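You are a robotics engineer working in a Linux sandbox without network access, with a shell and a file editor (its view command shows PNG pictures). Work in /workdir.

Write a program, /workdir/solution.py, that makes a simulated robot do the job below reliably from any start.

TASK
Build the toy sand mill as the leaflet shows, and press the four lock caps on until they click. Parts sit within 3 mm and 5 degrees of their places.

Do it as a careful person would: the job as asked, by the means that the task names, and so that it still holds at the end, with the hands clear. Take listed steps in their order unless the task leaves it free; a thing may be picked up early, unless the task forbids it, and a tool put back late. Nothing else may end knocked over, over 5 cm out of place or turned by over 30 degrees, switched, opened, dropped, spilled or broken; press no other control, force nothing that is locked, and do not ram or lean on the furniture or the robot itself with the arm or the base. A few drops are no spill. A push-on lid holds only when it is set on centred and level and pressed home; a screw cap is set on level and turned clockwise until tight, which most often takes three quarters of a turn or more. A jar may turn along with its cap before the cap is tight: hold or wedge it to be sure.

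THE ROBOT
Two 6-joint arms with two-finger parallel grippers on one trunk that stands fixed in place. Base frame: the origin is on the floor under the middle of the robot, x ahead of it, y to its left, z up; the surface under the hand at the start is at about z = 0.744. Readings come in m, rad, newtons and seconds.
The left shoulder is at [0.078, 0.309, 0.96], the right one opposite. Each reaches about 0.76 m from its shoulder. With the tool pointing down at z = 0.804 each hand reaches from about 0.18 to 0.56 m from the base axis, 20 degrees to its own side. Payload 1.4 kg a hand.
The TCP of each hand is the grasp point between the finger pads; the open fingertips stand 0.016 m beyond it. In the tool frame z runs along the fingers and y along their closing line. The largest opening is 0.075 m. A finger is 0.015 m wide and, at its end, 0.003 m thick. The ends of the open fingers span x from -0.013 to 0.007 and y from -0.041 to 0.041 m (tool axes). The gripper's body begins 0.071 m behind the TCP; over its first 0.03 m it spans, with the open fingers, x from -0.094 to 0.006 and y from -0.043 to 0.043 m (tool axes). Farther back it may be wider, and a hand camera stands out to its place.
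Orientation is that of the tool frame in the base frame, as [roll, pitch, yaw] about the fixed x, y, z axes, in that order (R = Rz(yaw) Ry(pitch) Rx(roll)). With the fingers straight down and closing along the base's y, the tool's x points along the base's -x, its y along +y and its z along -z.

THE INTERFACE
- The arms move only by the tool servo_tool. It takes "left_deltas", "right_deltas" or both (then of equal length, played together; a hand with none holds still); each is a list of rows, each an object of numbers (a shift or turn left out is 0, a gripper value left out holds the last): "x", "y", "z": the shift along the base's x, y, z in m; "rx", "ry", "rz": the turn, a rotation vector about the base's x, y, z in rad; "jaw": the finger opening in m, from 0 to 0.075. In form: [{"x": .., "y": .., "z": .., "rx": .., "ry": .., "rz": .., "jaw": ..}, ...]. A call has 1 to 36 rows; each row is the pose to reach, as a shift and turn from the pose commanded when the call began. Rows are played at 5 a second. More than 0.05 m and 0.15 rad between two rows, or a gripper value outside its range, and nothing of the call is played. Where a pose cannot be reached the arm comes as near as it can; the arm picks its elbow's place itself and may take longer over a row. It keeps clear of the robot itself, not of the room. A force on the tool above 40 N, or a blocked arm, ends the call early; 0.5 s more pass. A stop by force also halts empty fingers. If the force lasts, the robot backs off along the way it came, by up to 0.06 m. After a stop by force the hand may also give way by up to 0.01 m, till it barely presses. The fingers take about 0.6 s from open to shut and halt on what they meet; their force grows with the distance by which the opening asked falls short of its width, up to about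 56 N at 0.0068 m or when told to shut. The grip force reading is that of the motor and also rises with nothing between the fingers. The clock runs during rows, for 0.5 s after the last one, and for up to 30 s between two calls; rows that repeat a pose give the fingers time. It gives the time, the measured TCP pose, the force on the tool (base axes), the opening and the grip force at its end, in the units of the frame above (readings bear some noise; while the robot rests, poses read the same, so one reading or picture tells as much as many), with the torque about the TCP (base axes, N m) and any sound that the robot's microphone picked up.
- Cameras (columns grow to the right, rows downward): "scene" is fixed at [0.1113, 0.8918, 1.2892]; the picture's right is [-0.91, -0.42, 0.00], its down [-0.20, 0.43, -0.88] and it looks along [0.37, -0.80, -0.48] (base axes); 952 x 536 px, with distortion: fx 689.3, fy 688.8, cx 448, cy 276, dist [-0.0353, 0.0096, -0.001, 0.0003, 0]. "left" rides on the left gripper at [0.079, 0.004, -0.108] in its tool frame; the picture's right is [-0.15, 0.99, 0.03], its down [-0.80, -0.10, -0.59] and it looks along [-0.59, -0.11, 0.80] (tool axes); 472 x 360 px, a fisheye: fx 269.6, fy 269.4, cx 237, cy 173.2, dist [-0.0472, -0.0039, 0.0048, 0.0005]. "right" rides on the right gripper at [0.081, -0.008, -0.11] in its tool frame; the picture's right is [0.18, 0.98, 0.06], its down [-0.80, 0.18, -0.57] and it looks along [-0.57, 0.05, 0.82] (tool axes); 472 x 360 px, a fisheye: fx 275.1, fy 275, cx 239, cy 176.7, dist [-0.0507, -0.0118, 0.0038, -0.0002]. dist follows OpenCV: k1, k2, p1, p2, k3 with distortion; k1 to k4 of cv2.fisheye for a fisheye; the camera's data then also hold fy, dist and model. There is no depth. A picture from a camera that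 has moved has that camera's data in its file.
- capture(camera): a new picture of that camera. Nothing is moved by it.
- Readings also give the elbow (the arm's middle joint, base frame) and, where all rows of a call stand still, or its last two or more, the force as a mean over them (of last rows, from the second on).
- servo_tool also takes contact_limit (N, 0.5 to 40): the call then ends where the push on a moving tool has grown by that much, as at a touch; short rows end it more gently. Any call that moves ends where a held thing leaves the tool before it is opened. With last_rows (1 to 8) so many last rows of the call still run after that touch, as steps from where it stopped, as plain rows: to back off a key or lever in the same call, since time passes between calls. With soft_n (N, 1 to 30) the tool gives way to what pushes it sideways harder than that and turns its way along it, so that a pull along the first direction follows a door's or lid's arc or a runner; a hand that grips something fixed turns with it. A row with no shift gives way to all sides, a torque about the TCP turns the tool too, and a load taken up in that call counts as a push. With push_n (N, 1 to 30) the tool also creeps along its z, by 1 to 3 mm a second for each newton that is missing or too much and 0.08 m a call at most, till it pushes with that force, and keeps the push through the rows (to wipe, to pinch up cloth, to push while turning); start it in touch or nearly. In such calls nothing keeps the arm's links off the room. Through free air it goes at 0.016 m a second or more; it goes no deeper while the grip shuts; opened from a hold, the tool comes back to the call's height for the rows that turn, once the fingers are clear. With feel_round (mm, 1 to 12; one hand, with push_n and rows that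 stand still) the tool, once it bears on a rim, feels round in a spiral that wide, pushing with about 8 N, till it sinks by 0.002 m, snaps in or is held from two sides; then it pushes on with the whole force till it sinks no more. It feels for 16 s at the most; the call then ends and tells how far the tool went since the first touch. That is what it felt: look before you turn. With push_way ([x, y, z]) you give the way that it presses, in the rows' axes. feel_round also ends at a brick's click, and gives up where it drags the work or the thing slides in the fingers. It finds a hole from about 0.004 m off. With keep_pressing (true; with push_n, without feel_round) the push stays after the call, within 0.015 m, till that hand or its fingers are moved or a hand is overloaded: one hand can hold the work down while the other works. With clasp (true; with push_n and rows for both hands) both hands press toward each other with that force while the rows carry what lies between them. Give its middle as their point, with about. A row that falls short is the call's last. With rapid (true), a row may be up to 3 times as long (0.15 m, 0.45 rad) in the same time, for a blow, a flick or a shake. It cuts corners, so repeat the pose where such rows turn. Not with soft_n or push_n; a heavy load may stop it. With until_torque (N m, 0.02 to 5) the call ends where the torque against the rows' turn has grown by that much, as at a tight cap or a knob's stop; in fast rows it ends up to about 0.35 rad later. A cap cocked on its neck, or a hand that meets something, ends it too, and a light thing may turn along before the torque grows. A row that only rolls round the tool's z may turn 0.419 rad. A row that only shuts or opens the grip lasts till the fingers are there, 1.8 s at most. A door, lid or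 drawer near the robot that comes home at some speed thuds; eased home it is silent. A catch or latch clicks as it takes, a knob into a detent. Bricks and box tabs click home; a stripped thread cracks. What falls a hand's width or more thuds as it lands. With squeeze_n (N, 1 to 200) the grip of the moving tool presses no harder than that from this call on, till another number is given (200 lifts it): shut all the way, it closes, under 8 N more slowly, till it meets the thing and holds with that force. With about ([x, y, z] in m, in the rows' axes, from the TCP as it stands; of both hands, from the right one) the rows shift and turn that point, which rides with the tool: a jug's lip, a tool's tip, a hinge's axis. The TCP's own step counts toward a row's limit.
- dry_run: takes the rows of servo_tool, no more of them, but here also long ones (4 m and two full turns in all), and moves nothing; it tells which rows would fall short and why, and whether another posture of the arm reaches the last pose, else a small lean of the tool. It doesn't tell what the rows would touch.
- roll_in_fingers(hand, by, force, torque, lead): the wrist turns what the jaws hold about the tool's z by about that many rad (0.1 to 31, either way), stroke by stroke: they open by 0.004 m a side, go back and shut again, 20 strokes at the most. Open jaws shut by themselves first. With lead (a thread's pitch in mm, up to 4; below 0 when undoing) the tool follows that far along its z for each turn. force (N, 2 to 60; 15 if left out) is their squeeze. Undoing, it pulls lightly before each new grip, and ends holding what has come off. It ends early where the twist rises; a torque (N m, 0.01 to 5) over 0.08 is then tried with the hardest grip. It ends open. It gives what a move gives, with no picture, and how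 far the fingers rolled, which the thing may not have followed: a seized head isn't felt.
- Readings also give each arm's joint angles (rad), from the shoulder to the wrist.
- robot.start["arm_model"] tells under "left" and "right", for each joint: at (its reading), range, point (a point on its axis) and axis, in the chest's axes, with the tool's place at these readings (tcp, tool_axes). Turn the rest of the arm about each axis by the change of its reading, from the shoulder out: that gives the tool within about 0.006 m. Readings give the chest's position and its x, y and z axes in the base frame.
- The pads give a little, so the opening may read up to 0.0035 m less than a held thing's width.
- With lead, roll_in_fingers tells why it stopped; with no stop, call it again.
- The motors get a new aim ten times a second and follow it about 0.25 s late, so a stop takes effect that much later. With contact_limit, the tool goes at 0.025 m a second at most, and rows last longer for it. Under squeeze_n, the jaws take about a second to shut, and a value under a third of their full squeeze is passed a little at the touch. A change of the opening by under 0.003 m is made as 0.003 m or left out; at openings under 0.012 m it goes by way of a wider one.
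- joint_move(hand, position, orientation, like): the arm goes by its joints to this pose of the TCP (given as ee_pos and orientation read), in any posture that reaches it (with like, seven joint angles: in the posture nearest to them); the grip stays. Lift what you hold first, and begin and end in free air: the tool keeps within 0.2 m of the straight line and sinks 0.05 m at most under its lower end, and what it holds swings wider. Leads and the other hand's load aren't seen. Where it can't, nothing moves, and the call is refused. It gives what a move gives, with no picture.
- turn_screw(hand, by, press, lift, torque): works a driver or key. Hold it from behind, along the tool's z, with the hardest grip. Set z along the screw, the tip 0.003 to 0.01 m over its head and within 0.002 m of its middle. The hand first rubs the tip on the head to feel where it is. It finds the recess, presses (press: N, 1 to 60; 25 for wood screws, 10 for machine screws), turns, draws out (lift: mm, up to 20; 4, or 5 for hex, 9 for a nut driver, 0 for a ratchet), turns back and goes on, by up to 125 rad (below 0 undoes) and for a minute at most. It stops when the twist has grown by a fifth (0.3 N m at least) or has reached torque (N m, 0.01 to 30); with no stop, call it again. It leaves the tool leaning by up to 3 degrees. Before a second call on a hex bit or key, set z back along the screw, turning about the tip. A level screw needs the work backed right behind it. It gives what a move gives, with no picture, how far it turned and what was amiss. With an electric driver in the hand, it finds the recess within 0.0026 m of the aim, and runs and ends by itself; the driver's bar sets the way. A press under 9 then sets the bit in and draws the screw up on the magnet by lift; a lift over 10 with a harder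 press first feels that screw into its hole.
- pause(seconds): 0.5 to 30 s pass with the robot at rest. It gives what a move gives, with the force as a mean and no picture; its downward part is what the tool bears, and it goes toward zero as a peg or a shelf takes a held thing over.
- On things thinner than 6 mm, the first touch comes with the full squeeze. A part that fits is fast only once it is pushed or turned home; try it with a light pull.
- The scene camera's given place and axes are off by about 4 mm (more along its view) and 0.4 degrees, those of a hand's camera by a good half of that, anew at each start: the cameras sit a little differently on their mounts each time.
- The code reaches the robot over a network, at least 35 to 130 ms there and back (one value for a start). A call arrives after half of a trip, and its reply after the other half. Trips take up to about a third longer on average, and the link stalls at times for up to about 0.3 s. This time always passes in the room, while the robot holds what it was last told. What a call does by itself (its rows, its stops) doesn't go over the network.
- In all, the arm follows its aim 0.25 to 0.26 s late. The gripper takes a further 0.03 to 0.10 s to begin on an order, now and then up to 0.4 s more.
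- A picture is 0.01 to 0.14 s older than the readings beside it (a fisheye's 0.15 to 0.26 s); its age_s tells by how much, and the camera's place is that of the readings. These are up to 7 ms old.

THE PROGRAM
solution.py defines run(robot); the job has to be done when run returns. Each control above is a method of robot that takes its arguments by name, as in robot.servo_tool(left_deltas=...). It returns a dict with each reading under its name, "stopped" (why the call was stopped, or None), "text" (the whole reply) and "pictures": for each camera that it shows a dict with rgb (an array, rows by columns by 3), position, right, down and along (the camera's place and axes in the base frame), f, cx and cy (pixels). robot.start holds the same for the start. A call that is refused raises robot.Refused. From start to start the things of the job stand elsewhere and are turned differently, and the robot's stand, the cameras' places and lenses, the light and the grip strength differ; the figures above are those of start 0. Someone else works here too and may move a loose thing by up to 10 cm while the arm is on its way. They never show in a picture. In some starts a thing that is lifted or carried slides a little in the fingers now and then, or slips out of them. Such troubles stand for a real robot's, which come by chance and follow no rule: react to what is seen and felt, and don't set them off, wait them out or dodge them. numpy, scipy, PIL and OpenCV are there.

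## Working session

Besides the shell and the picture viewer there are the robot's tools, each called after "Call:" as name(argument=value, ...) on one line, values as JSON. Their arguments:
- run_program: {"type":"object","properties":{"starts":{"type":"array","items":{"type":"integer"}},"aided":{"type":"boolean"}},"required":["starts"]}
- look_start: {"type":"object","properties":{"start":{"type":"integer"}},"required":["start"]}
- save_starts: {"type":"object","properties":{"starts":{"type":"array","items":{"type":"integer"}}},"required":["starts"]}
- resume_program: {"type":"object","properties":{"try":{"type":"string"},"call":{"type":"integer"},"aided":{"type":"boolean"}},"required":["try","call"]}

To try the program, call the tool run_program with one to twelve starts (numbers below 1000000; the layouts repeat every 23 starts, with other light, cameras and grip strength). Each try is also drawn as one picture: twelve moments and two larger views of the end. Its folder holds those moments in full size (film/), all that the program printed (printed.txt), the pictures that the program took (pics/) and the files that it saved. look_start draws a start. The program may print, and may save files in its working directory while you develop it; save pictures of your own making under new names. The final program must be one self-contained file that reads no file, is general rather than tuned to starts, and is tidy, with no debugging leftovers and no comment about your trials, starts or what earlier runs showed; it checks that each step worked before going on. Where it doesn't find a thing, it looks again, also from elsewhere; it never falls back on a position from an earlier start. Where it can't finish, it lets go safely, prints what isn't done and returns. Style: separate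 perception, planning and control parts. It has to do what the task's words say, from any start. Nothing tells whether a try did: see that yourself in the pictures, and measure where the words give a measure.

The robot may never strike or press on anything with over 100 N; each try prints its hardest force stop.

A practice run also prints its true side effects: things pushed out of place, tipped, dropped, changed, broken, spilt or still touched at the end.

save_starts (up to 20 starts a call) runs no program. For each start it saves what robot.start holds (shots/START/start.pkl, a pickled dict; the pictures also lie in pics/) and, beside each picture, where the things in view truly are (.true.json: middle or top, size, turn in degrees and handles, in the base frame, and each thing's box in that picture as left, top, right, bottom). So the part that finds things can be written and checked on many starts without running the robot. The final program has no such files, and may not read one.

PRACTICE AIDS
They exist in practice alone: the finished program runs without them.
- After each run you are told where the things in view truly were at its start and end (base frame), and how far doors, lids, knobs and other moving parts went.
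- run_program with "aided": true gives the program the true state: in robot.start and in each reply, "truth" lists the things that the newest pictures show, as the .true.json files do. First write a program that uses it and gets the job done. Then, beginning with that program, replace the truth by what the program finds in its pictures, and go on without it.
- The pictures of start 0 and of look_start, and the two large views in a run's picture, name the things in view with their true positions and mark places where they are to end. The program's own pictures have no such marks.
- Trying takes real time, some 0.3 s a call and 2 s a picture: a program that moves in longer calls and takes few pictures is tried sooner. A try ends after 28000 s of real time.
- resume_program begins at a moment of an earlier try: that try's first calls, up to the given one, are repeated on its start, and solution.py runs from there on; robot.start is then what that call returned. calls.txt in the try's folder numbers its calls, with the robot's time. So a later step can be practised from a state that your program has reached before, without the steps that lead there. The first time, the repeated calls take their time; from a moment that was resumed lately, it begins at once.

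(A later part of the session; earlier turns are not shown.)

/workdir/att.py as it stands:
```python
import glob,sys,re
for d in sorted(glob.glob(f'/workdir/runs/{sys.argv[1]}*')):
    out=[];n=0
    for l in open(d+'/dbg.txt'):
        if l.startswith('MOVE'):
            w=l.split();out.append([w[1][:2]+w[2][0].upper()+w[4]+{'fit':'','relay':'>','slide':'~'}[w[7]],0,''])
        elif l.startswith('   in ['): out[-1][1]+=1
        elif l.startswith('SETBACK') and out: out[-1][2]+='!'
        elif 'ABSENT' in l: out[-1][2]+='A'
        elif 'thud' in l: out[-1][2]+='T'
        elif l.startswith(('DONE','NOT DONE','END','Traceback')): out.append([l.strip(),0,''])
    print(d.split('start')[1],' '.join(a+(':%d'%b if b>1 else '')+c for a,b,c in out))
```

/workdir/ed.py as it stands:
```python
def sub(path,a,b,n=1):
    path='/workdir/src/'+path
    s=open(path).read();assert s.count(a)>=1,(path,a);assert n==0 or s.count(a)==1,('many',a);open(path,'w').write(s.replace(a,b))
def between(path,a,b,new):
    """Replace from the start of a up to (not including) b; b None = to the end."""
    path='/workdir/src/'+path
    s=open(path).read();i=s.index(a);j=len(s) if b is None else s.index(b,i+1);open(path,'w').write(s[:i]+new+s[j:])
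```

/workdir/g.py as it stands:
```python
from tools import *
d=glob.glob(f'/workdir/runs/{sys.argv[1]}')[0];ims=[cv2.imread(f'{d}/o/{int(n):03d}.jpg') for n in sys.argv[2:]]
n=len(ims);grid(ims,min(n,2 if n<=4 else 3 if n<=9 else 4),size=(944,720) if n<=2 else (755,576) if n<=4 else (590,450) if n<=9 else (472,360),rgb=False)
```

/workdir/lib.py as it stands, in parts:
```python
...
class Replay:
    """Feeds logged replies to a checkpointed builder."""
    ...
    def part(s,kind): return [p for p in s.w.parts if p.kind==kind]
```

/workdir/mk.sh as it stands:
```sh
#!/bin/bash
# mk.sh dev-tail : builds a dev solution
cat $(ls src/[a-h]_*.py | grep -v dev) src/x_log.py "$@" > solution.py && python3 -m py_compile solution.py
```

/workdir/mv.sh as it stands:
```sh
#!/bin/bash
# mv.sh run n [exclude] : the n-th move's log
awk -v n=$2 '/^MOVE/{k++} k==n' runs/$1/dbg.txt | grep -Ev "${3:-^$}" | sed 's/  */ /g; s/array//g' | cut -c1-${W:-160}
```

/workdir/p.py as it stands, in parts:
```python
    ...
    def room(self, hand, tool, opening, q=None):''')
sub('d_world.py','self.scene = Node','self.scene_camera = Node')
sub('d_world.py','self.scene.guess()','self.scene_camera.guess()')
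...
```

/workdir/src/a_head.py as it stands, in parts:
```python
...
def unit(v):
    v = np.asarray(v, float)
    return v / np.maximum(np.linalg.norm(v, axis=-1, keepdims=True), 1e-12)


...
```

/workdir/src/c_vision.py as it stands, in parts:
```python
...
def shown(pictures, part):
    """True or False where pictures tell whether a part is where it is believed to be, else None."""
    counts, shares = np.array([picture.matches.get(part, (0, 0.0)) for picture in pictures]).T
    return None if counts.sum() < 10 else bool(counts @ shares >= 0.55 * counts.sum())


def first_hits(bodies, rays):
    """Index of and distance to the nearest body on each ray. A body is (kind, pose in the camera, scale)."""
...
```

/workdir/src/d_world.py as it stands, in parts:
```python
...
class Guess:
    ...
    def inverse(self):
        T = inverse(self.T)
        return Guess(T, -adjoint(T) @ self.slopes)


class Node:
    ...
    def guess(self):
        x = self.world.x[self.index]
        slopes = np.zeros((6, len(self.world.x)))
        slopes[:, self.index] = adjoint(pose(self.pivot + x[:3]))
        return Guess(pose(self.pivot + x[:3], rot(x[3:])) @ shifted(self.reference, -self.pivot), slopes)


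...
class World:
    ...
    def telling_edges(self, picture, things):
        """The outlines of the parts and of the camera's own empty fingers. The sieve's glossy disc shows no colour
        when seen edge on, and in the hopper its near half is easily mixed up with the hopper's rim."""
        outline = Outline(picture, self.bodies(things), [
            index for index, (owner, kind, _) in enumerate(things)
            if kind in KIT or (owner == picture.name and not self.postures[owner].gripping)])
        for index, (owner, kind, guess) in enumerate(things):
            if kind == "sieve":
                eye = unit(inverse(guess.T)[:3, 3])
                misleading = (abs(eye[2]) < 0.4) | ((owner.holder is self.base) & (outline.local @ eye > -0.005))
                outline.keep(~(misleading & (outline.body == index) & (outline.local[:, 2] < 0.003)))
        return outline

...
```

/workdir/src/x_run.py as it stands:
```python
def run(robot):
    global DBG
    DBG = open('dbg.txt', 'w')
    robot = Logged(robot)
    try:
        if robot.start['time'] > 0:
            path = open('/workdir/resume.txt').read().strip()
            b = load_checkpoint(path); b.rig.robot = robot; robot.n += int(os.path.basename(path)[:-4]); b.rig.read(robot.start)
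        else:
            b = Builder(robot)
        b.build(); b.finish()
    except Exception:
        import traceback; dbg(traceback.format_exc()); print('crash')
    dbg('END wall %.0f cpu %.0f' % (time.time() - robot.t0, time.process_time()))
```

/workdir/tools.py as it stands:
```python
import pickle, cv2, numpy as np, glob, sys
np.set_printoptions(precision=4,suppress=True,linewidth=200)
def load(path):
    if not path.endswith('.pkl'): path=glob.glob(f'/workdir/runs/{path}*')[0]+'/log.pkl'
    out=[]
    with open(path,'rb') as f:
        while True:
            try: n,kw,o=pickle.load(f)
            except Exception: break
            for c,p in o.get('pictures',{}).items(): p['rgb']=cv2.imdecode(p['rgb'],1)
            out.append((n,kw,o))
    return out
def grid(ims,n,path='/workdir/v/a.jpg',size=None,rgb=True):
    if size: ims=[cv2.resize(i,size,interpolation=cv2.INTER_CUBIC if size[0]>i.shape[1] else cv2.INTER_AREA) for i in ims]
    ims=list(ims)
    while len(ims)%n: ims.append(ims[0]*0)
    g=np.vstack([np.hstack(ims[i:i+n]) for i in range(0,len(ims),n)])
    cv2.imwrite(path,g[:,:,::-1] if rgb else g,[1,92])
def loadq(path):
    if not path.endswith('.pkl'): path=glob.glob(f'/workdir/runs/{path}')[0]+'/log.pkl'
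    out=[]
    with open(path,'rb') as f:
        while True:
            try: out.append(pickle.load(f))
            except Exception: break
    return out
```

View /workdir/v/a.jpg

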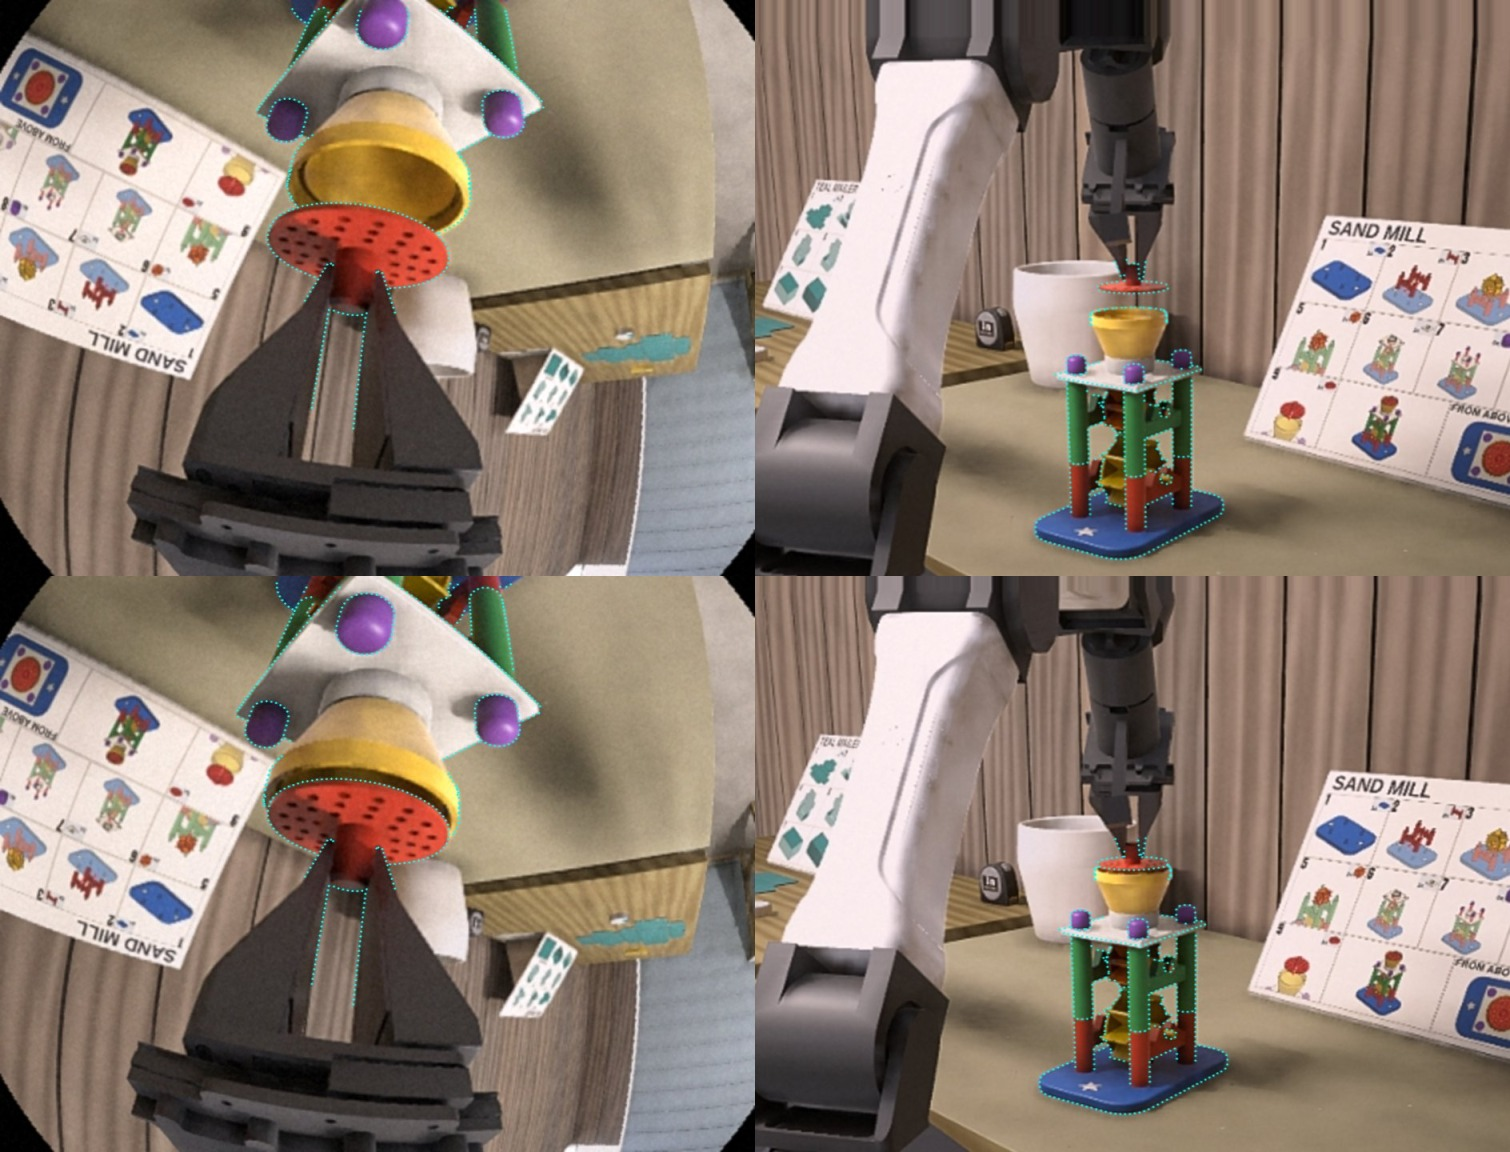

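```bash
cd /workdir && python3 - <<'E'
from ed import *
sub('c_vision.py','''    """True or False where pictures tell whether a part is where it is believed to be, else None."""
    counts, shares = np.array([picture.matches.get(part, (0, 0.0)) for picture in pictures]).T
''','''    """True or False where pictures tell whether a part is where it is believed to be, else None.
    Parts of the mill hide each other, so for them one good view is enough."""
    counts, shares = np.array([picture.matches.get(part, (0, 0.0)) for picture in pictures]).T
    if part.built and np.any((counts >= 15) & (shares >= 0.55)):
        return True
''')
sub('d_world.py','''        for index, (owner, kind, guess) in enumerate(things):
            if kind == "sieve":
                eye = unit(inverse(guess.T)[:3, 3])
                misleading = (abs(eye[2]) < 0.4) | ((owner.holder is self.base) & (outline.local @ eye > -0.005))
''','''        for index, (_, kind, guess) in enumerate(things):
            if kind == "sieve":
                eye = unit(inverse(guess.T)[:3, 3])
                nested = any(k == "hopper" and np.linalg.norm((g.T - guess.T)[:3, 3]) < 0.053 for _, k, g in things)
                misleading = (abs(eye[2]) < 0.4) | (nested & (outline.local @ eye > -0.005))
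''')
E
./mk.sh src/x_dbg.py src/x_run.py; df -h /workdir | tail -1; du -sh runs
```

```text
/dev/vda        252G  5.2G   76G   7% /
3.7G	runs
```

Call:
run_program(starts=[12,13,14,15,18,20,21,22], aided=true)

```text
start 12: the program ran to its end; ended at 972 s after 541 calls; force stops 0; side effects: none; picture: runs/011_start12/film.png
truly, at the start (base frame, m): mill base middle [0.381, 0.071, 0.752], turned -166.0 degrees; short side frame middle [0.597, 0.304, 0.775], turned -84.0 degrees; short side frame middle [0.441, 0.301, 0.775], turned 90.0 degrees; big paddle wheel middle [0.603, -0.207, 0.774], turned 140.0 degrees; tall side frame middle [0.54, 0.222, 0.79], turned -169.0 degrees; tall side frame middle [0.543, 0.386, 0.79], turned 108.0 degrees; small paddle wheel middle [0.3, -0.165, 0.765], turned 34.0 degrees; top deck middle [0.429, -0.097, 0.75], turned -178.0 degrees; sand hopper middle [0.351, 0.354, 0.767], turned -125.0 degrees; hopper sieve middle [0.395, -0.276, 0.751], turned -85.0 degrees; lock cap middle [0.445, -0.219, 0.748], turned 146.0 degrees; lock cap middle [0.241, -0.241, 0.748], turned -35.0 degrees; lock cap middle [0.303, -0.245, 0.748], turned 133.0 degrees; lock cap middle [0.55, 0.013, 0.748], turned 34.0 degrees
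truly, at the end (base frame, m): mill base middle [0.382, 0.071, 0.752], turned -166.0 degrees; short side frame middle [0.39, 0.036, 0.787], turned -166.0 degrees; short side frame middle [0.373, 0.106, 0.787], turned 14.0 degrees; big paddle wheel middle [0.382, 0.071, 0.793], turned -166.0 degrees; tall side frame middle [0.372, 0.106, 0.859], turned -166.0 degrees; tall side frame middle [0.39, 0.036, 0.859], turned -165.0 degrees; top deck middle [0.381, 0.071, 0.905], turned -166.0 degrees; sand hopper middle [0.382, 0.071, 0.928], turned 163.0 degrees; hopper sieve middle [0.382, 0.071, 0.961], turned -69.0 degrees; lock cap middle [0.428, 0.046, 0.908], turned 172.0 degrees; lock cap middle [0.411, 0.115, 0.908], turned 68.0 degrees; lock cap middle [0.334, 0.096, 0.908], turned -76.0 degrees; lock cap middle [0.352, 0.026, 0.908], turned 19.0 degrees
Setback: no way is seen to fit a hopper sieve
Setback: no way is seen to fit a hopper sieve
Setback: no way is seen to fit a hopper sieve
Setback: no way is seen to fit a hopper sieve
Setback: no way is seen to fit a hopper sieve
Setback: no way is seen to fit a hopper sieve
Setback: no way is seen to fit a hopper sieve
Setback: no way is seen to fit a hopper sieve
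Setback: no way is seen to fit a hopper sieve
Setback: no way is seen to fit a hopper sieve
Not fitted: hopper sieve

start 13: the program ran to its end; ended at 954 s after 437 calls; force stops 0; side effects: none; picture: runs/011_start13/film.png
truly, at the start (base frame, m): mill base middle [0.497, 0.311, 0.761], turned -174.0 degrees; short side frame middle [0.336, 0.638, 0.783], turned 11.0 degrees; short side frame middle [0.347, 0.741, 0.783], turned 144.0 degrees; big paddle wheel middle [0.513, -0.019, 0.782], turned 112.0 degrees; tall side frame middle [0.46, 0.465, 0.797], turned -103.0 degrees; tall side frame middle [0.564, 0.501, 0.797], turned -91.0 degrees; small paddle wheel middle [0.313, 0.161, 0.773], turned -15.0 degrees; top deck middle [0.502, 0.143, 0.759], turned 2.0 degrees; sand hopper middle [0.309, 0.353, 0.775], turned -163.0 degrees; hopper sieve middle [0.315, -0.033, 0.76], turned -140.0 degrees; lock cap middle [0.264, -0.156, 0.756], turned 153.0 degrees; lock cap middle [0.34, 0.261, 0.756], turned 12.0 degrees; lock cap middle [0.265, 0.085, 0.756], turned -75.0 degrees; lock cap middle [0.213, 0.102, 0.756], turned -137.0 degrees
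truly, at the end (base frame, m): mill base middle [0.499, 0.311, 0.761], turned -174.0 degrees; short side frame middle [0.495, 0.345, 0.794], turned 6.0 degrees; short side frame middle [0.503, 0.277, 0.794], turned 6.0 degrees; big paddle wheel middle [0.5, 0.31, 0.801], turned -173.0 degrees; tall side frame middle [0.495, 0.345, 0.864], turned -174.0 degrees; tall side frame middle [0.503, 0.277, 0.864], turned -174.0 degrees; small paddle wheel middle [0.5, 0.311, 0.866], turned 6.0 degrees; top deck middle [0.499, 0.311, 0.908], turned 6.0 degrees; sand hopper middle [0.309, 0.353, 0.775], turned -163.0 degrees; hopper sieve middle [0.315, -0.033, 0.76], turned -140.0 degrees; lock cap middle [0.533, 0.349, 0.911], turned -123.0 degrees; lock cap middle [0.465, 0.273, 0.911], turned -18.0 degrees; lock cap middle [0.541, 0.281, 0.911], turned 21.0 degrees; lock cap middle [0.213, 0.102, 0.756], turned -137.0 degrees
Setback: the lock cap isn't where it was
Setback: the lock cap isn't where it was
Setback: the lock cap isn't where it was
Setback: the lock cap isn't where it was
Setback: the lock cap isn't where it was
Setback: the lock cap isn't where it was
Setback: the lock cap isn't where it was
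Setback: the lock cap isn't where it was
Setback: the lock cap isn't where it was
Setback: the lock cap isn't where it was
Not fitted: lock cap, sand hopper, hopper sieve

start 14: the program ran to its end; ended at 759 s after 461 calls; force stops 0; side effects: none; picture: runs/011_start14/film.png
truly, at the start (base frame, m): mill base middle [0.545, 0.191, 0.758], turned -71.0 degrees; short side frame middle [0.656, 0.414, 0.781], turned -74.0 degrees; short side frame middle [0.536, 0.415, 0.781], turned -110.0 degrees; big paddle wheel middle [0.408, 0.533, 0.781], turned -150.0 degrees; tall side frame middle [0.662, 0.249, 0.796], turned 129.0 degrees; tall side frame middle [0.551, 0.581, 0.796], turned 135.0 degrees; small paddle wheel middle [0.386, 0.287, 0.772], turned 56.0 degrees; top deck middle [0.668, 0.05, 0.756], turned -71.0 degrees; sand hopper middle [0.663, -0.16, 0.773], turned -165.0 degrees; hopper sieve middle [0.555, -0.24, 0.757], turned -37.0 degrees; lock cap middle [0.344, 0.161, 0.754], turned 14.0 degrees; lock cap middle [0.494, 0.046, 0.754], turned 125.0 degrees; lock cap middle [0.439, 0.135, 0.754], turned 78.0 degrees; lock cap middle [0.408, -0.02, 0.754], turned -135.0 degrees
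truly, at the end (base frame, m): mill base middle [0.546, 0.19, 0.758], turned -71.0 degrees; short side frame middle [0.58, 0.202, 0.793], turned -71.0 degrees; short side frame middle [0.512, 0.179, 0.793], turned 109.0 degrees; big paddle wheel middle [0.546, 0.19, 0.8], turned 109.0 degrees; tall side frame middle [0.579, 0.202, 0.866], turned 109.0 degrees; tall side frame middle [0.512, 0.179, 0.866], turned 109.0 degrees; small paddle wheel middle [0.546, 0.191, 0.869], turned -71.0 degrees; top deck middle [0.546, 0.191, 0.912], turned -71.0 degrees; sand hopper middle [0.545, 0.19, 0.936], turned -130.0 degrees; hopper sieve middle [0.546, 0.189, 0.969], turned 30.0 degrees; lock cap middle [0.498, 0.217, 0.916], turned 64.0 degrees; lock cap middle [0.525, 0.141, 0.916], turned 112.0 degrees; lock cap middle [0.566, 0.24, 0.916], turned 131.0 degrees; lock cap middle [0.593, 0.165, 0.916], turned -112.0 degrees
The sand mill is built, and all four caps clicked.

start 15: the program ran to its end; ended at 926 s after 527 calls; force stops 0; side effects: none; picture: runs/011_start15/film.png
truly, at the start (base frame, m): mill base middle [0.488, 0.048, 0.746], turned 157.0 degrees; short side frame middle [0.709, 0.362, 0.768], turned -28.0 degrees; short side frame middle [0.626, 0.188, 0.768], turned -98.0 degrees; big paddle wheel middle [0.549, 0.356, 0.768], turned 54.0 degrees; tall side frame middle [0.492, 0.249, 0.783], turned -95.0 degrees; tall side frame middle [0.755, 0.263, 0.783], turned 150.0 degrees; small paddle wheel middle [0.369, -0.197, 0.759], turned -108.0 degrees; top deck middle [0.559, -0.164, 0.745], turned 122.0 degrees; sand hopper middle [0.723, -0.388, 0.761], turned -144.0 degrees; hopper sieve middle [0.488, -0.367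, 0.745], turned 38.0 degrees; lock cap middle [0.693, -0.3, 0.742], turned 155.0 degrees; lock cap middle [0.461, 0.173, 0.742], turned -131.0 degrees; lock cap middle [0.68, 0.072, 0.742], turned 60.0 degrees; lock cap middle [0.397, -0.034, 0.742], turned 118.0 degrees
truly, at the end (base frame, m): mill base middle [0.488, 0.048, 0.746], turned 156.0 degrees; short side frame middle [0.475, 0.016, 0.78], turned -23.0 degrees; short side frame middle [0.502, 0.079, 0.78], turned 156.0 degrees; big paddle wheel middle [0.489, 0.048, 0.786], turned -24.0 degrees; tall side frame middle [0.502, 0.079, 0.849], turned -24.0 degrees; tall side frame middle [0.474, 0.017, 0.849], turned 157.0 degrees; small paddle wheel middle [0.489, 0.049, 0.851], turned 156.0 degrees; top deck middle [0.488, 0.048, 0.892], turned 156.0 degrees; sand hopper middle [0.489, 0.048, 0.915], turned -89.0 degrees; hopper sieve middle [0.488, 0.047, 0.947], turned 110.0 degrees; lock cap middle [0.44, 0.032, 0.896], turned -131.0 degrees; lock cap middle [0.509, 0.001, 0.896], turned -165.0 degrees; lock cap middle [0.537, 0.064, 0.896], turned 87.0 degrees; lock cap middle [0.467, 0.094, 0.896], turned 109.0 degrees
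Setback: the mill base isn't where it was
The sand mill is built, and all four caps clicked.

start 18: the program ran to its end; ended at 944 s after 557 calls; force stops 0; side effects: none; picture: runs/011_start18/film.png
truly, at the start (base frame, m): mill base middle [0.535, 0.067, 0.748], turned -53.0 degrees; short side frame middle [0.63, 0.296, 0.77], turned 103.0 degrees; short side frame middle [0.491, 0.278, 0.77], turned -112.0 degrees; big paddle wheel middle [0.428, 0.394, 0.77], turned 106.0 degrees; tall side frame middle [0.711, 0.344, 0.784], turned -89.0 degrees; tall side frame middle [0.342, 0.245, 0.784], turned 108.0 degrees; small paddle wheel middle [0.654, -0.259, 0.761], turned -43.0 degrees; top deck middle [0.504, -0.165, 0.747], turned 169.0 degrees; sand hopper middle [0.352, -0.17, 0.762], turned 149.0 degrees; hopper sieve middle [0.518, -0.324, 0.747], turned 90.0 degrees; lock cap middle [0.398, -0.249, 0.744], turned -148.0 degrees; lock cap middle [0.63, -0.135, 0.744], turned 16.0 degrees; lock cap middle [0.302, 0.087, 0.744], turned 73.0 degrees; lock cap middle [0.398, 0.171, 0.744], turned 110.0 degrees
truly, at the end (base frame, m): mill base middle [0.535, 0.067, 0.748], turned -53.0 degrees; short side frame middle [0.561, 0.087, 0.781], turned 127.0 degrees; short side frame middle [0.508, 0.046, 0.781], turned 127.0 degrees; big paddle wheel middle [0.535, 0.067, 0.787], turned 128.0 degrees; tall side frame middle [0.561, 0.088, 0.849], turned -53.0 degrees; tall side frame middle [0.508, 0.046, 0.849], turned 127.0 degrees; small paddle wheel middle [0.534, 0.066, 0.852], turned 128.0 degrees; top deck middle [0.534, 0.067, 0.893], turned 128.0 degrees; sand hopper middle [0.534, 0.067, 0.915], turned 173.0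 degrees; hopper sieve middle [0.534, 0.067, 0.946], turned 137.0 degrees; lock cap middle [0.539, 0.117, 0.896], turned -114.0 degrees; lock cap middle [0.485, 0.076, 0.896], turned 45.0 degrees; lock cap middle [0.584, 0.058, 0.896], turned 152.0 degrees; lock cap middle [0.53, 0.016, 0.896], turned 45.0 degrees
Setback: the top deck doesn't go in
Setback: the lock cap has moved
The sand mill is built, and all four caps clicked.

start 20: the program ran to its end; ended at 709 s after 430 calls; force stops 0; side effects: none; picture: runs/011_start20/film.png
truly, at the start (base frame, m): mill base middle [0.397, 0.023, 0.75], turned 84.0 degrees; short side frame middle [0.524, 0.238, 0.773], turned -179.0 degrees; short side frame middle [0.613, 0.236, 0.773], turned -81.0 degrees; big paddle wheel middle [0.543, -0.071, 0.772], turned 59.0 degrees; tall side frame middle [0.662, 0.085, 0.787], turned 94.0 degrees; tall side frame middle [0.426, 0.199, 0.787], turned -43.0 degrees; small paddle wheel middle [0.515, 0.397, 0.763], turned 154.0 degrees; top deck middle [0.585, -0.221, 0.748], turned -149.0 degrees; sand hopper middle [0.39, -0.172, 0.765], turned -112.0 degrees; hopper sieve middle [0.403, -0.276, 0.749], turned 116.0 degrees; lock cap middle [0.692, -0.234, 0.745], turned 6.0 degrees; lock cap middle [0.598, -0.417, 0.745], turned -27.0 degrees; lock cap middle [0.311, -0.071, 0.745], turned 138.0 degrees; lock cap middle [0.346, -0.362, 0.745], turned -169.0 degrees
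truly, at the end (base frame, m): mill base middle [0.397, 0.024, 0.75], turned 84.0 degrees; short side frame middle [0.361, 0.028, 0.784], turned 84.0 degrees; short side frame middle [0.432, 0.02, 0.784], turned -96.0 degrees; big paddle wheel middle [0.397, 0.024, 0.791], turned 84.0 degrees; tall side frame middle [0.433, 0.02, 0.857], turned 84.0 degrees; tall side frame middle [0.361, 0.028, 0.857], turned -96.0 degrees; small paddle wheel middle [0.398, 0.024, 0.86], turned 84.0 degrees; top deck middle [0.396, 0.024, 0.902], turned -96.0 degrees; sand hopper middle [0.396, 0.024, 0.926], turned -105.0 degrees; hopper sieve middle [0.396, 0.024, 0.959], turned 152.0 degrees; lock cap middle [0.437, 0.06, 0.906], turned 56.0 degrees; lock cap middle [0.428, -0.019, 0.906], turned 70.0 degrees; lock cap middle [0.366, 0.067, 0.906], turned 92.0 degrees; lock cap middle [0.357, -0.011, 0.906], turned -120.0 degrees
Setback: the top deck isn't where it was
The sand mill is built, and all four caps clicked.

start 21: the program ran to its end; ended at 867 s after 462 calls; force stops 0; side effects: none; picture: runs/011_start21/film.png
truly, at the start (base frame, m): mill base middle [0.422, 0.058, 0.761], turned -135.0 degrees; short side frame middle [0.397, 0.236, 0.782], turned 46.0 degrees; short side frame middle [0.614, 0.414, 0.782], turned 159.0 degrees; big paddle wheel middle [0.397, 0.396, 0.782], turned -123.0 degrees; tall side frame middle [0.331, 0.267, 0.796], turned -114.0 degrees; tall side frame middle [0.483, 0.227, 0.796], turned -92.0 degrees; small paddle wheel middle [0.544, -0.313, 0.773], turned -89.0 degrees; top deck middle [0.624, 0.077, 0.759], turned -86.0 degrees; sand hopper middle [0.578, -0.062, 0.775], turned -44.0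 degrees; hopper sieve middle [0.413, -0.11, 0.76], turned 176.0 degrees; lock cap middle [0.372, -0.319, 0.756], turned -173.0 degrees; lock cap middle [0.496, -0.238, 0.756], turned 164.0 degrees; lock cap middle [0.373, -0.199, 0.756], turned -46.0 degrees; lock cap middle [0.264, -0.286, 0.756], turned -155.0 degrees
truly, at the end (base frame, m): mill base middle [0.423, 0.059, 0.761], turned -135.0 degrees; short side frame middle [0.399, 0.082, 0.793], turned 45.0 degrees; short side frame middle [0.446, 0.035, 0.793], turned -135.0 degrees; big paddle wheel middle [0.424, 0.058, 0.799], turned -135.0 degrees; tall side frame middle [0.446, 0.034, 0.861], turned -135.0 degrees; tall side frame middle [0.399, 0.082, 0.861], turned 45.0 degrees; small paddle wheel middle [0.422, 0.059, 0.863], turned 45.0 degrees; top deck middle [0.422, 0.058, 0.903], turned -135.0 degrees; sand hopper middle [0.422, 0.058, 0.926], turned -28.0 degrees; hopper sieve middle [0.422, 0.058, 0.956], turned -178.0 degrees; lock cap middle [0.42, 0.008, 0.907], turned -87.0 degrees; lock cap middle [0.373, 0.055, 0.907], turned -25.0 degrees; lock cap middle [0.425, 0.108, 0.907], turned -124.0 degrees
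Setback: the big paddle wheel isn't where it was
Setback: the short side frame isn't where it was
Setback: the sand hopper doesn't seem to sit right
The sand mill is built, and all four caps clicked.

start 22: the program ran to its end; ended at 466 s after 168 calls; force stops 0; side effects: none; picture: runs/011_start22/film.png
truly, at the start (base frame, m): mill base middle [0.335, 0.112, 0.744], turned 173.0 degrees; short side frame middle [0.471, 0.276, 0.766], turned 97.0 degrees; short side frame middle [0.403, 0.438, 0.766], turned 80.0 degrees; big paddle wheel middle [0.545, -0.393, 0.766], turned -11.0 degrees; tall side frame middle [0.393, 0.274, 0.781], turned -92.0 degrees; tall side frame middle [0.538, 0.035, 0.781], turned 51.0 degrees; small paddle wheel middle [0.518, 0.468, 0.757], turned -112.0 degrees; top deck middle [0.567, -0.195, 0.742], turned -11.0 degrees; sand hopper middle [0.416, -0.145, 0.759], turned 92.0 degrees; hopper sieve middle [0.333, -0.431, 0.743], turned 48.0 degrees; lock cap middle [0.501, -0.272, 0.74], turned 17.0 degrees; lock cap middle [0.31, -0.154, 0.74], turned 102.0 degrees; lock cap middle [0.322, -0.054, 0.74], turned 156.0 degrees; lock cap middle [0.306, 0.01, 0.74], turned 135.0 degrees
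truly, at the end (base frame, m): mill base middle [0.335, 0.112, 0.744], turned 173.0 degrees; short side frame middle [0.331, 0.077, 0.778], turned 173.0 degrees; short side frame middle [0.339, 0.147, 0.778], turned -7.0 degrees; big paddle wheel middle [0.336, 0.112, 0.785], turned -7.0 degrees; tall side frame middle [0.331, 0.077, 0.849], turned -7.0 degrees; tall side frame middle [0.538, 0.034, 0.781], turned 50.0 degrees; small paddle wheel middle [0.518, 0.468, 0.757], turned -112.0 degrees; top deck middle [0.567, -0.195, 0.742], turned -11.0 degrees; sand hopper middle [0.416, -0.145, 0.759], turned 92.0 degrees; hopper sieve middle [0.333, -0.431, 0.743], turned 48.0 degrees; lock cap middle [0.501, -0.272, 0.74], turned 17.0 degrees; lock cap middle [0.31, -0.154, 0.74], turned 102.0 degrees
Setback: the tall side frame has moved
Setback: the tall side frame has moved
Setback: the tall side frame has moved
Setback: the tall side frame has moved
Setback: the tall side frame has moved
Setback: the tall side frame has moved
Setback: the tall side frame has moved
Setback: the tall side frame has moved
Setback: the tall side frame has moved
Setback: the tall side frame has moved
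Not fitted: tall side frame, small paddle wheel, top deck, lock cap, lock cap, lock cap, lock cap, sand hopper, hopper sieve
```

```bash
cd /workdir && python3 att.py 011; ./mv.sh 011_start22 5 | head; ./mv.sh 011_start22 6 | head; ./mv.sh 011_start22 7; grep -n MOVE runs/011_start13/dbg.txt | sed -n '13,18p' | cut -c1-150
```

```text
12 shL20 shL20 biR30 taL20 taL20:2 smR20 deR20 caL30 caR30 caR30 caR20 hoL20 siR30:3!!!!!!!!!! NOT DONE ['hopper sieve'] [] END wall 1102 cpu 90
13 shL20 shL20 biL30 taL20 taL20 smL10 deL20 caL30 caL20 caL10 caL-0! caL-0! caL-0! caL-0! caL-0! caL-0! caL0! caL-0! caL0! caL0! NOT DONE ['lock cap', 'sand hopper', 'hopper sieve'] [] END wall 838 cpu 60
14 shL20:2 shL38 biL20 taL30 taL30 smL20 deL45 caL20 caL30:2 caL30 caL20 hoR38> hoL30 siR20> siL30 DONE [] [] END wall 849 cpu 51
15 shL30 shL45> shL20:2 biL20 taL20 taL50> taL20:2 smR20> smL20 deR30 caL20:2 caL30 caR45 caL50! caL50 hoR50 siR38:2 DONE [] [] END wall 1072 cpu 72
18 shL20 shL30 biL20 taL20 taL45 smR38> smL20 deL38:6! deL42> deL30:3 caL30 caL38 caR20> caL20 caR38! caR38 hoL30 siR45 DONE [] [] END wall 1093 cpu 64
20 shL10 shL30 biR20 taL20 taL45> taL20 smL20:2 deR20! deR30 caR10 caR20 caR38:3 caR38 hoR20 siR20 DONE [] [] END wall 839 cpu 62
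21 shL20A shL30A biL10! biL10 taL20! taL20 smR20 deL38 caR20 caR30 caR20 caL38 hoR30! siL20 DONE [] [] END wall 974 cpu 71
22 shL20 shL10 biR10 taL20 taR20! taL30! taR20! taL30! taR20! taL30! taR20! taL30! taR20! taL30! NOT DONE ['tall side frame', 'small paddle wheel', 'top deck', 'lock cap', 'lock cap', 'lock cap', 'lock cap', 'sand hopper', 'hopper sieve'] [] END wall 403 cpu 42
MOVE tall right tilt 20 width 10 fit cost 2.7 [531.6 38. 736.2] -> [334.1 150.4 804.1] call 126 wall 286 cpu 26
 pic 56 right tall 129/0.88
SETBACK the tall side frame has moved
MOVE tall left tilt 30 width 19 fit cost 3.1 [545.6 46.4 736.3] -> [334.1 150.4 804.2] call 131 wall 298 cpu 28
 regain tall
 pic 57 left tall 218/0.99
SETBACK the tall side frame has moved
MOVE tall right tilt 20 width 10 fit cost 2.9 [533.5 37.8 736. ] -> [334.1 150.3 804.1] call 135 wall 310 cpu 30
 regain tall
 pic 58 right tall 128/0.93
SETBACK the tall side frame has moved
273:MOVE cap left tilt -0 width 18 fit cost 1.9 [207.9 101.3 747.6] -> [452.9 338.1 902.2] call 301 wall 596 cpu 42
283:MOVE cap left tilt -0 width 18 fit cost 2.0 [207.8 101.2 747.6] -> [452.9 338.1 902.2] call 319 wall 626 cpu 45
293:MOVE cap left tilt -0 width 18 fit cost 2.0 [207.8 101.1 747.6] -> [452.9 338.1 902.2] call 337 wall 657 cpu 47
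303:MOVE cap left tilt -0 width 18 fit cost 2.0 [208.  101.4 747.7] -> [452.9 338.1 902.2] call 355 wall 688 cpu 50
313:MOVE cap left tilt 0 width 18 fit cost 2.0 [208.  101.4 747.7] -> [452.9 338.1 902.2] call 373 wall 721 cpu 52
323:MOVE cap left tilt -0 width 18 fit cost 2.0 [207.9 101.3 747.7] -> [452.9 338.1 902.2] call 391 wall 755 cpu 54
```

```bash
cd /workdir && ./mv.sh 011_start13 11; ./mv.sh 011_start13 12; head -16 runs/011_start22/dbg.txt; python3 g.py 011_start22 56 57 58 59
```

```text
MOVE cap left tilt -0 width 18 fit cost 1.9 [207.8 101.7 747.5] -> [452.9 338.2 902.3] call 269 wall 543 cpu 38
 pic 120 left cap 31/1.00
 regain cap
 pic 121 left cap 0/0.00
SETBACK the lock cap isn't where it was
 pic 122 left cap 19/1.00
 pic 123 scene cap 11/1.00
 pic 124 right cap 17/1.00
 pic 125 scene cap 11/1.00
 examined cap [207.8 101.7 747.6] True [207.9 101.3 747.5] 1.0
MOVE cap left tilt -0 width 18 fit cost 1.9 [207.9 101.3 747.5] -> [452.9 338.2 902.2] call 284 wall 566 cpu 40
 pic 126 left cap 31/1.00
 regain cap
 pic 127 left cap 0/0.00
SETBACK the lock cap isn't where it was
 pic 128 left cap 19/1.00
 pic 129 scene cap 11/1.00
 pic 130 right cap 17/1.00
 pic 131 scene cap 11/1.00
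 examined cap [207.8 101.1 747.5] True [207.9 101.3 747.6] 1.0
      pic 1 scene 
      pic 2 left 
      pic 3 right 
      pic 4 left 
      pic 5 left 
      pic 6 left 
      pic 7 left 
      pic 8 left 
      pic 9 right 
      pic 10 right 
      pic 11 right 
      pic 12 right 
      pic 13 right 
missing [] scale 1.0103
MOVE short left tilt 20 width 10 fit cost 0.3 [465.7 278.2 737.3] -> [324.6  80.7 749.1] call 24 wall 70 cpu 15
      pic 14 left short 135/0.99
```

View /workdir/v/a.jpg

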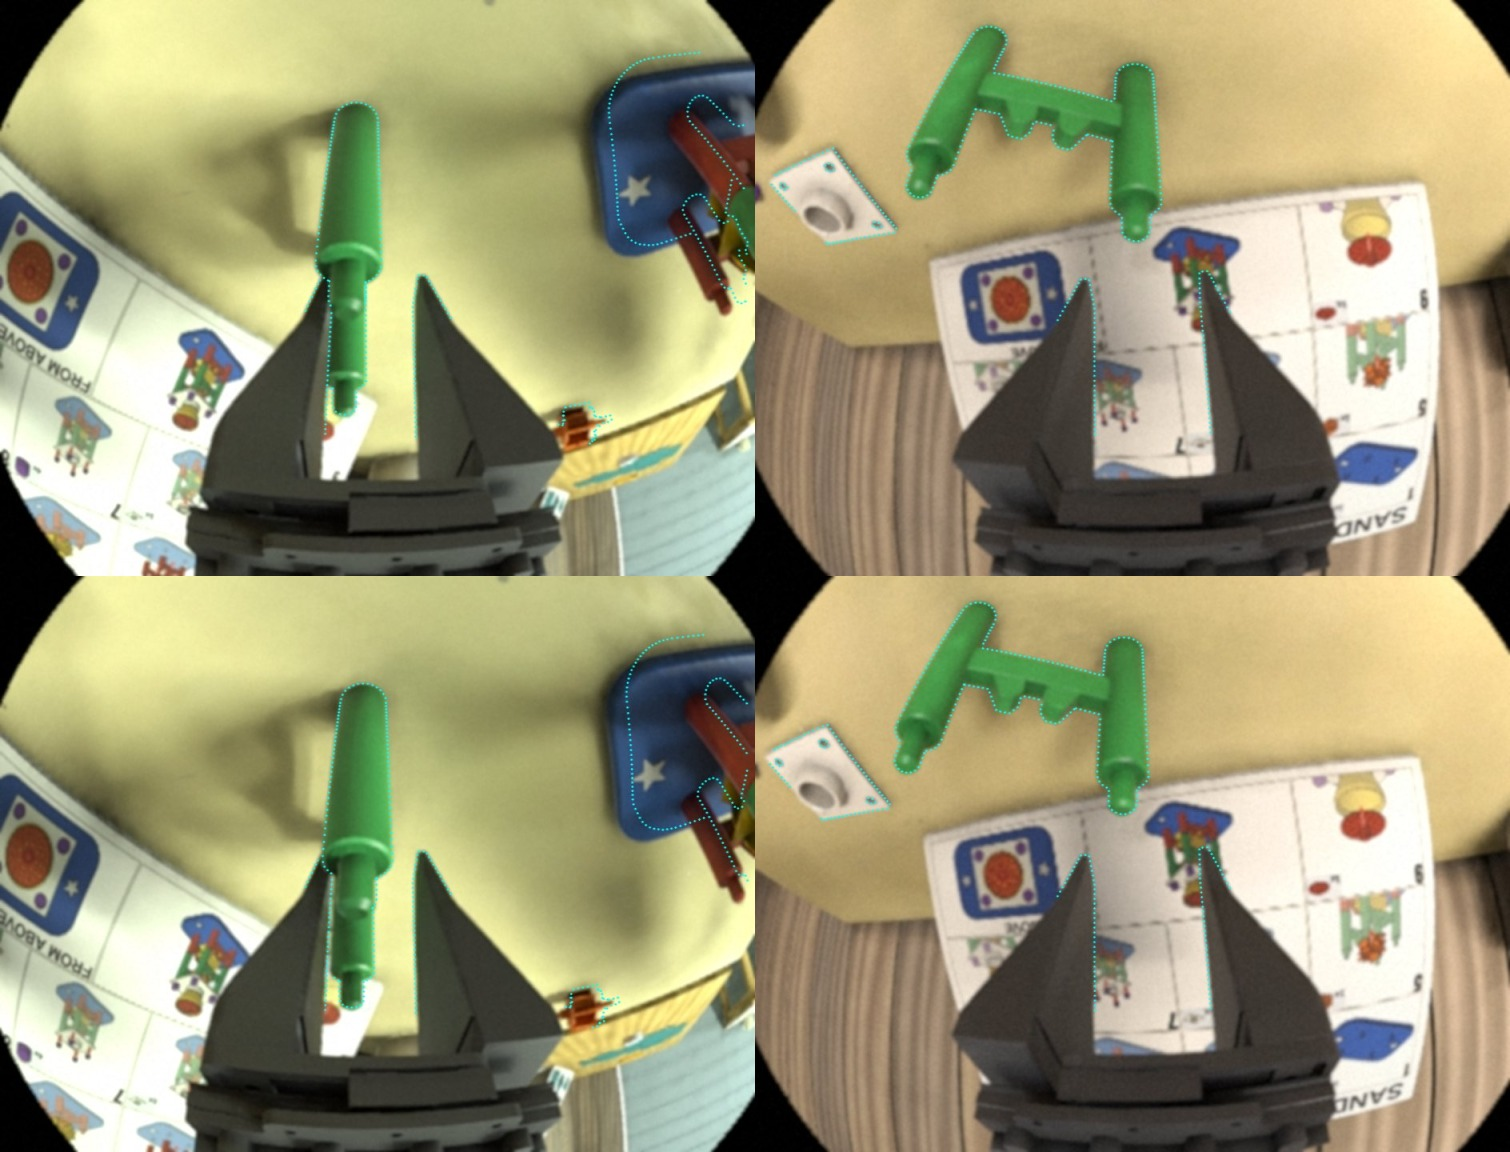

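```bash
cd /workdir && sed -n 28,60p lib.py; python3 - <<'E'
from lib import *
np.set_printoptions(precision=1,suppress=True,linewidth=200)
for c in (24,126):
    w=Replay('011_start22',c).w;a=w.arms['right'];sd=np.sqrt(np.diag(w.P))
    print(c);print(np.c_[w.x[a.terms].reshape(-1,6),sd[a.terms].reshape(-1,6)]*1000)
    for n in (a.stand,a.flange,a.mount): print(w.x[n.index]*1000,sd[n.index]*1000)
R=Replay('011_start22',131);print(R.w.postures['right'])
E
./mv.sh 011_start22 3 settle; python3 g.py 011_start22 3 9 10 11 12 13
```

```text
class Replay:
    """Feeds logged replies to a checkpointed builder."""
    def __init__(s,run,call):
        import pickle
        exec(open('/workdir/src/x_dbg.py').read(),globals());globals()['DBG']=sys.stdout
        s.dir=glob.glob(f'/workdir/runs/{run}')[0];s.L=loadq(s.dir+'/log.pkl');s.b=load_checkpoint(f'{s.dir}/ck/{call}.pkl');s.n=call;s.w=s.b.world
    def next(s):
        while True:
            s.n+=1;n,kw,o=s.L[s.n]
            if n=='capture': d=o['pictures'][kw['camera']];return Picture(kw['camera'],dict(d,rgb=cv2.imdecode(d['rgb'],1)),s.w.postures)
            for h in HANDS:
                if 'jaw' in kw.get(h+'_deltas',[{}])[0]: s.b.rig.arms[h].gripping=kw[h+'_deltas'][0]['jaw']==0
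            s.b.rig.read(o)
    def part(s,kind): return [p for p in s.w.parts if p.kind==kind]
24
[[ 7.5  2.6 10.8 84.3 30.1 16.4  2.5  4.   5.3  6.   2.5  2.5]
 [-1.6 -0.2  1.3 -3.6 -0.1  0.   1.1  1.9  1.9  1.8  1.9  0.9]
 [ 0.  -0.1  0.3  0.7  0.   0.   0.   0.4  0.5  0.6  0.6  0. ]
 [ 0.   0.   0.1  1.1  0.1  0.   0.   0.6  0.6  0.6  0.6  0. ]
 [-1.5 -0.3 -0.1 -0.2 -0.8 -0.1  0.5  0.4  0.4  0.6  0.5  0.5]]
[ 15.1   6.5   0.1  -2.7 -13.6   0. ] [1.4 1.3 1.8 1.9 2.1 0. ]
[-0.3  0.2 -1.4 -0.6 -0.4  0. ] [0.4 0.3 0.6 1.2 1.2 0. ]
[ 0.5  0.6  2.3 -0.8  1.5  1.5] [0.2 0.2 0.3 1.1 1.1 1.1]
126
[[ 2.2 10.  19.8 74.6 30.7 10.4  1.7  3.3  4.9  5.   1.8  1.8]
 [-1.3  0.6 -2.7 -4.2 -0.1 -0.7  1.   1.7  1.7  1.8  1.9  0.9]
 [ 0.   0.3  0.3  0.7  0.   0.   0.   0.3  0.5  0.6  0.6  0. ]
 [ 0.   0.1  0.2  1.3  0.1  0.   0.   0.6  0.6  0.6  0.6  0. ]
 [-1.3 -1.2 -0.2 -0.2 -0.9 -0.2  0.3  0.3  0.4  0.5  0.4  0.4]]
[ 13.5   8.1   2.6  -0.8 -14.2   0. ] [1.3 1.1 1.6 1.2 1.7 0. ]
[-0.2  0.2 -1.6 -0.8 -1.3  0. ] [0.4 0.3 0.6 1.1 1.1 0. ]
[ 0.6  0.6  2.5 -0.8  0.8  1.6] [0.2 0.2 0.3 1.  1.1 1. ]
Posture(joints=array([ 0.6,  1.2,  0.5,  1. , -0.1, -0.3]), lag=array([ 1. ,  1. ,  1. , -1. , -1. , -0.6]), gap=0.0291, gripping=False)
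MOVE big right tilt 10 width 33 fit cost 1.0 [ 538. -388.1 770.2] -> [329.5 115.7 790.1] call 70 wall 167 cpu 20
 pic 34 right big 175/0.94
 pic 35 right big 182/0.93
 seen [ 1.7 -0.8 0.3 -4.9 -14.4 -3.4]
 gap 32.2 of 32.6
 pic 36 right big 179/0.93
 pic 37 scene big 44/0.58
 in hand [ -1.2 -0.2 -1.3 1.6 -25.2 -4.7] gap 32.2
 pic 38 right big 178/0.89 base 138/0.99 short 88/0.85 short 71/0.84
 pic 39 scene big 51/0.79 base 72/0.96 short 32/1.00 short 85/0.99
 pic 40 right big 177/0.89 base 124/0.98 short 92/0.86 short 93/0.71
 pic 41 scene big 38/0.87 base 70/0.96 short 34/1.00 short 90/0.99
 seen [-1.4 1.3 2.9 -3.8 0.6 7.2]
 pic 42 right big 175/0.90 base 138/0.97 short 91/0.85 short 82/0.76
 pic 43 scene big 38/0.92 base 70/0.97 short 34/0.96 short 91/0.98
 seen [ 0.5 0.2 2.2 -10.5 -9.3 -7.5]
 in [ 1.3 0.4 0.3 -0.6 -17.8 -7. ] [-1.2 -1.7 0.8]
 push 3 [ 0.9 -0.1 -0.1 -2.7 -16. -7.3] [0.5 1.5 1.7]
 pic 44 right big 217/0.93 base 151/0.89 short 91/0.92 short 90/0.78
 pic 45 scene big 44/0.64 base 72/0.97 short 41/0.96 short 95/0.96
 RESULT [ -0.7 -0.7 2.9 -17. 60.4 -16.4] [1.2 2.4 1.7]
 TRUTH [-0. 0. 53.4] z [14.8 91.9] yaw 0.0 tilt 7 base [0.335, 0.112, 0.744] 173.0<stdin>:4: RuntimeWarning: invalid value encountered in sqrt
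```

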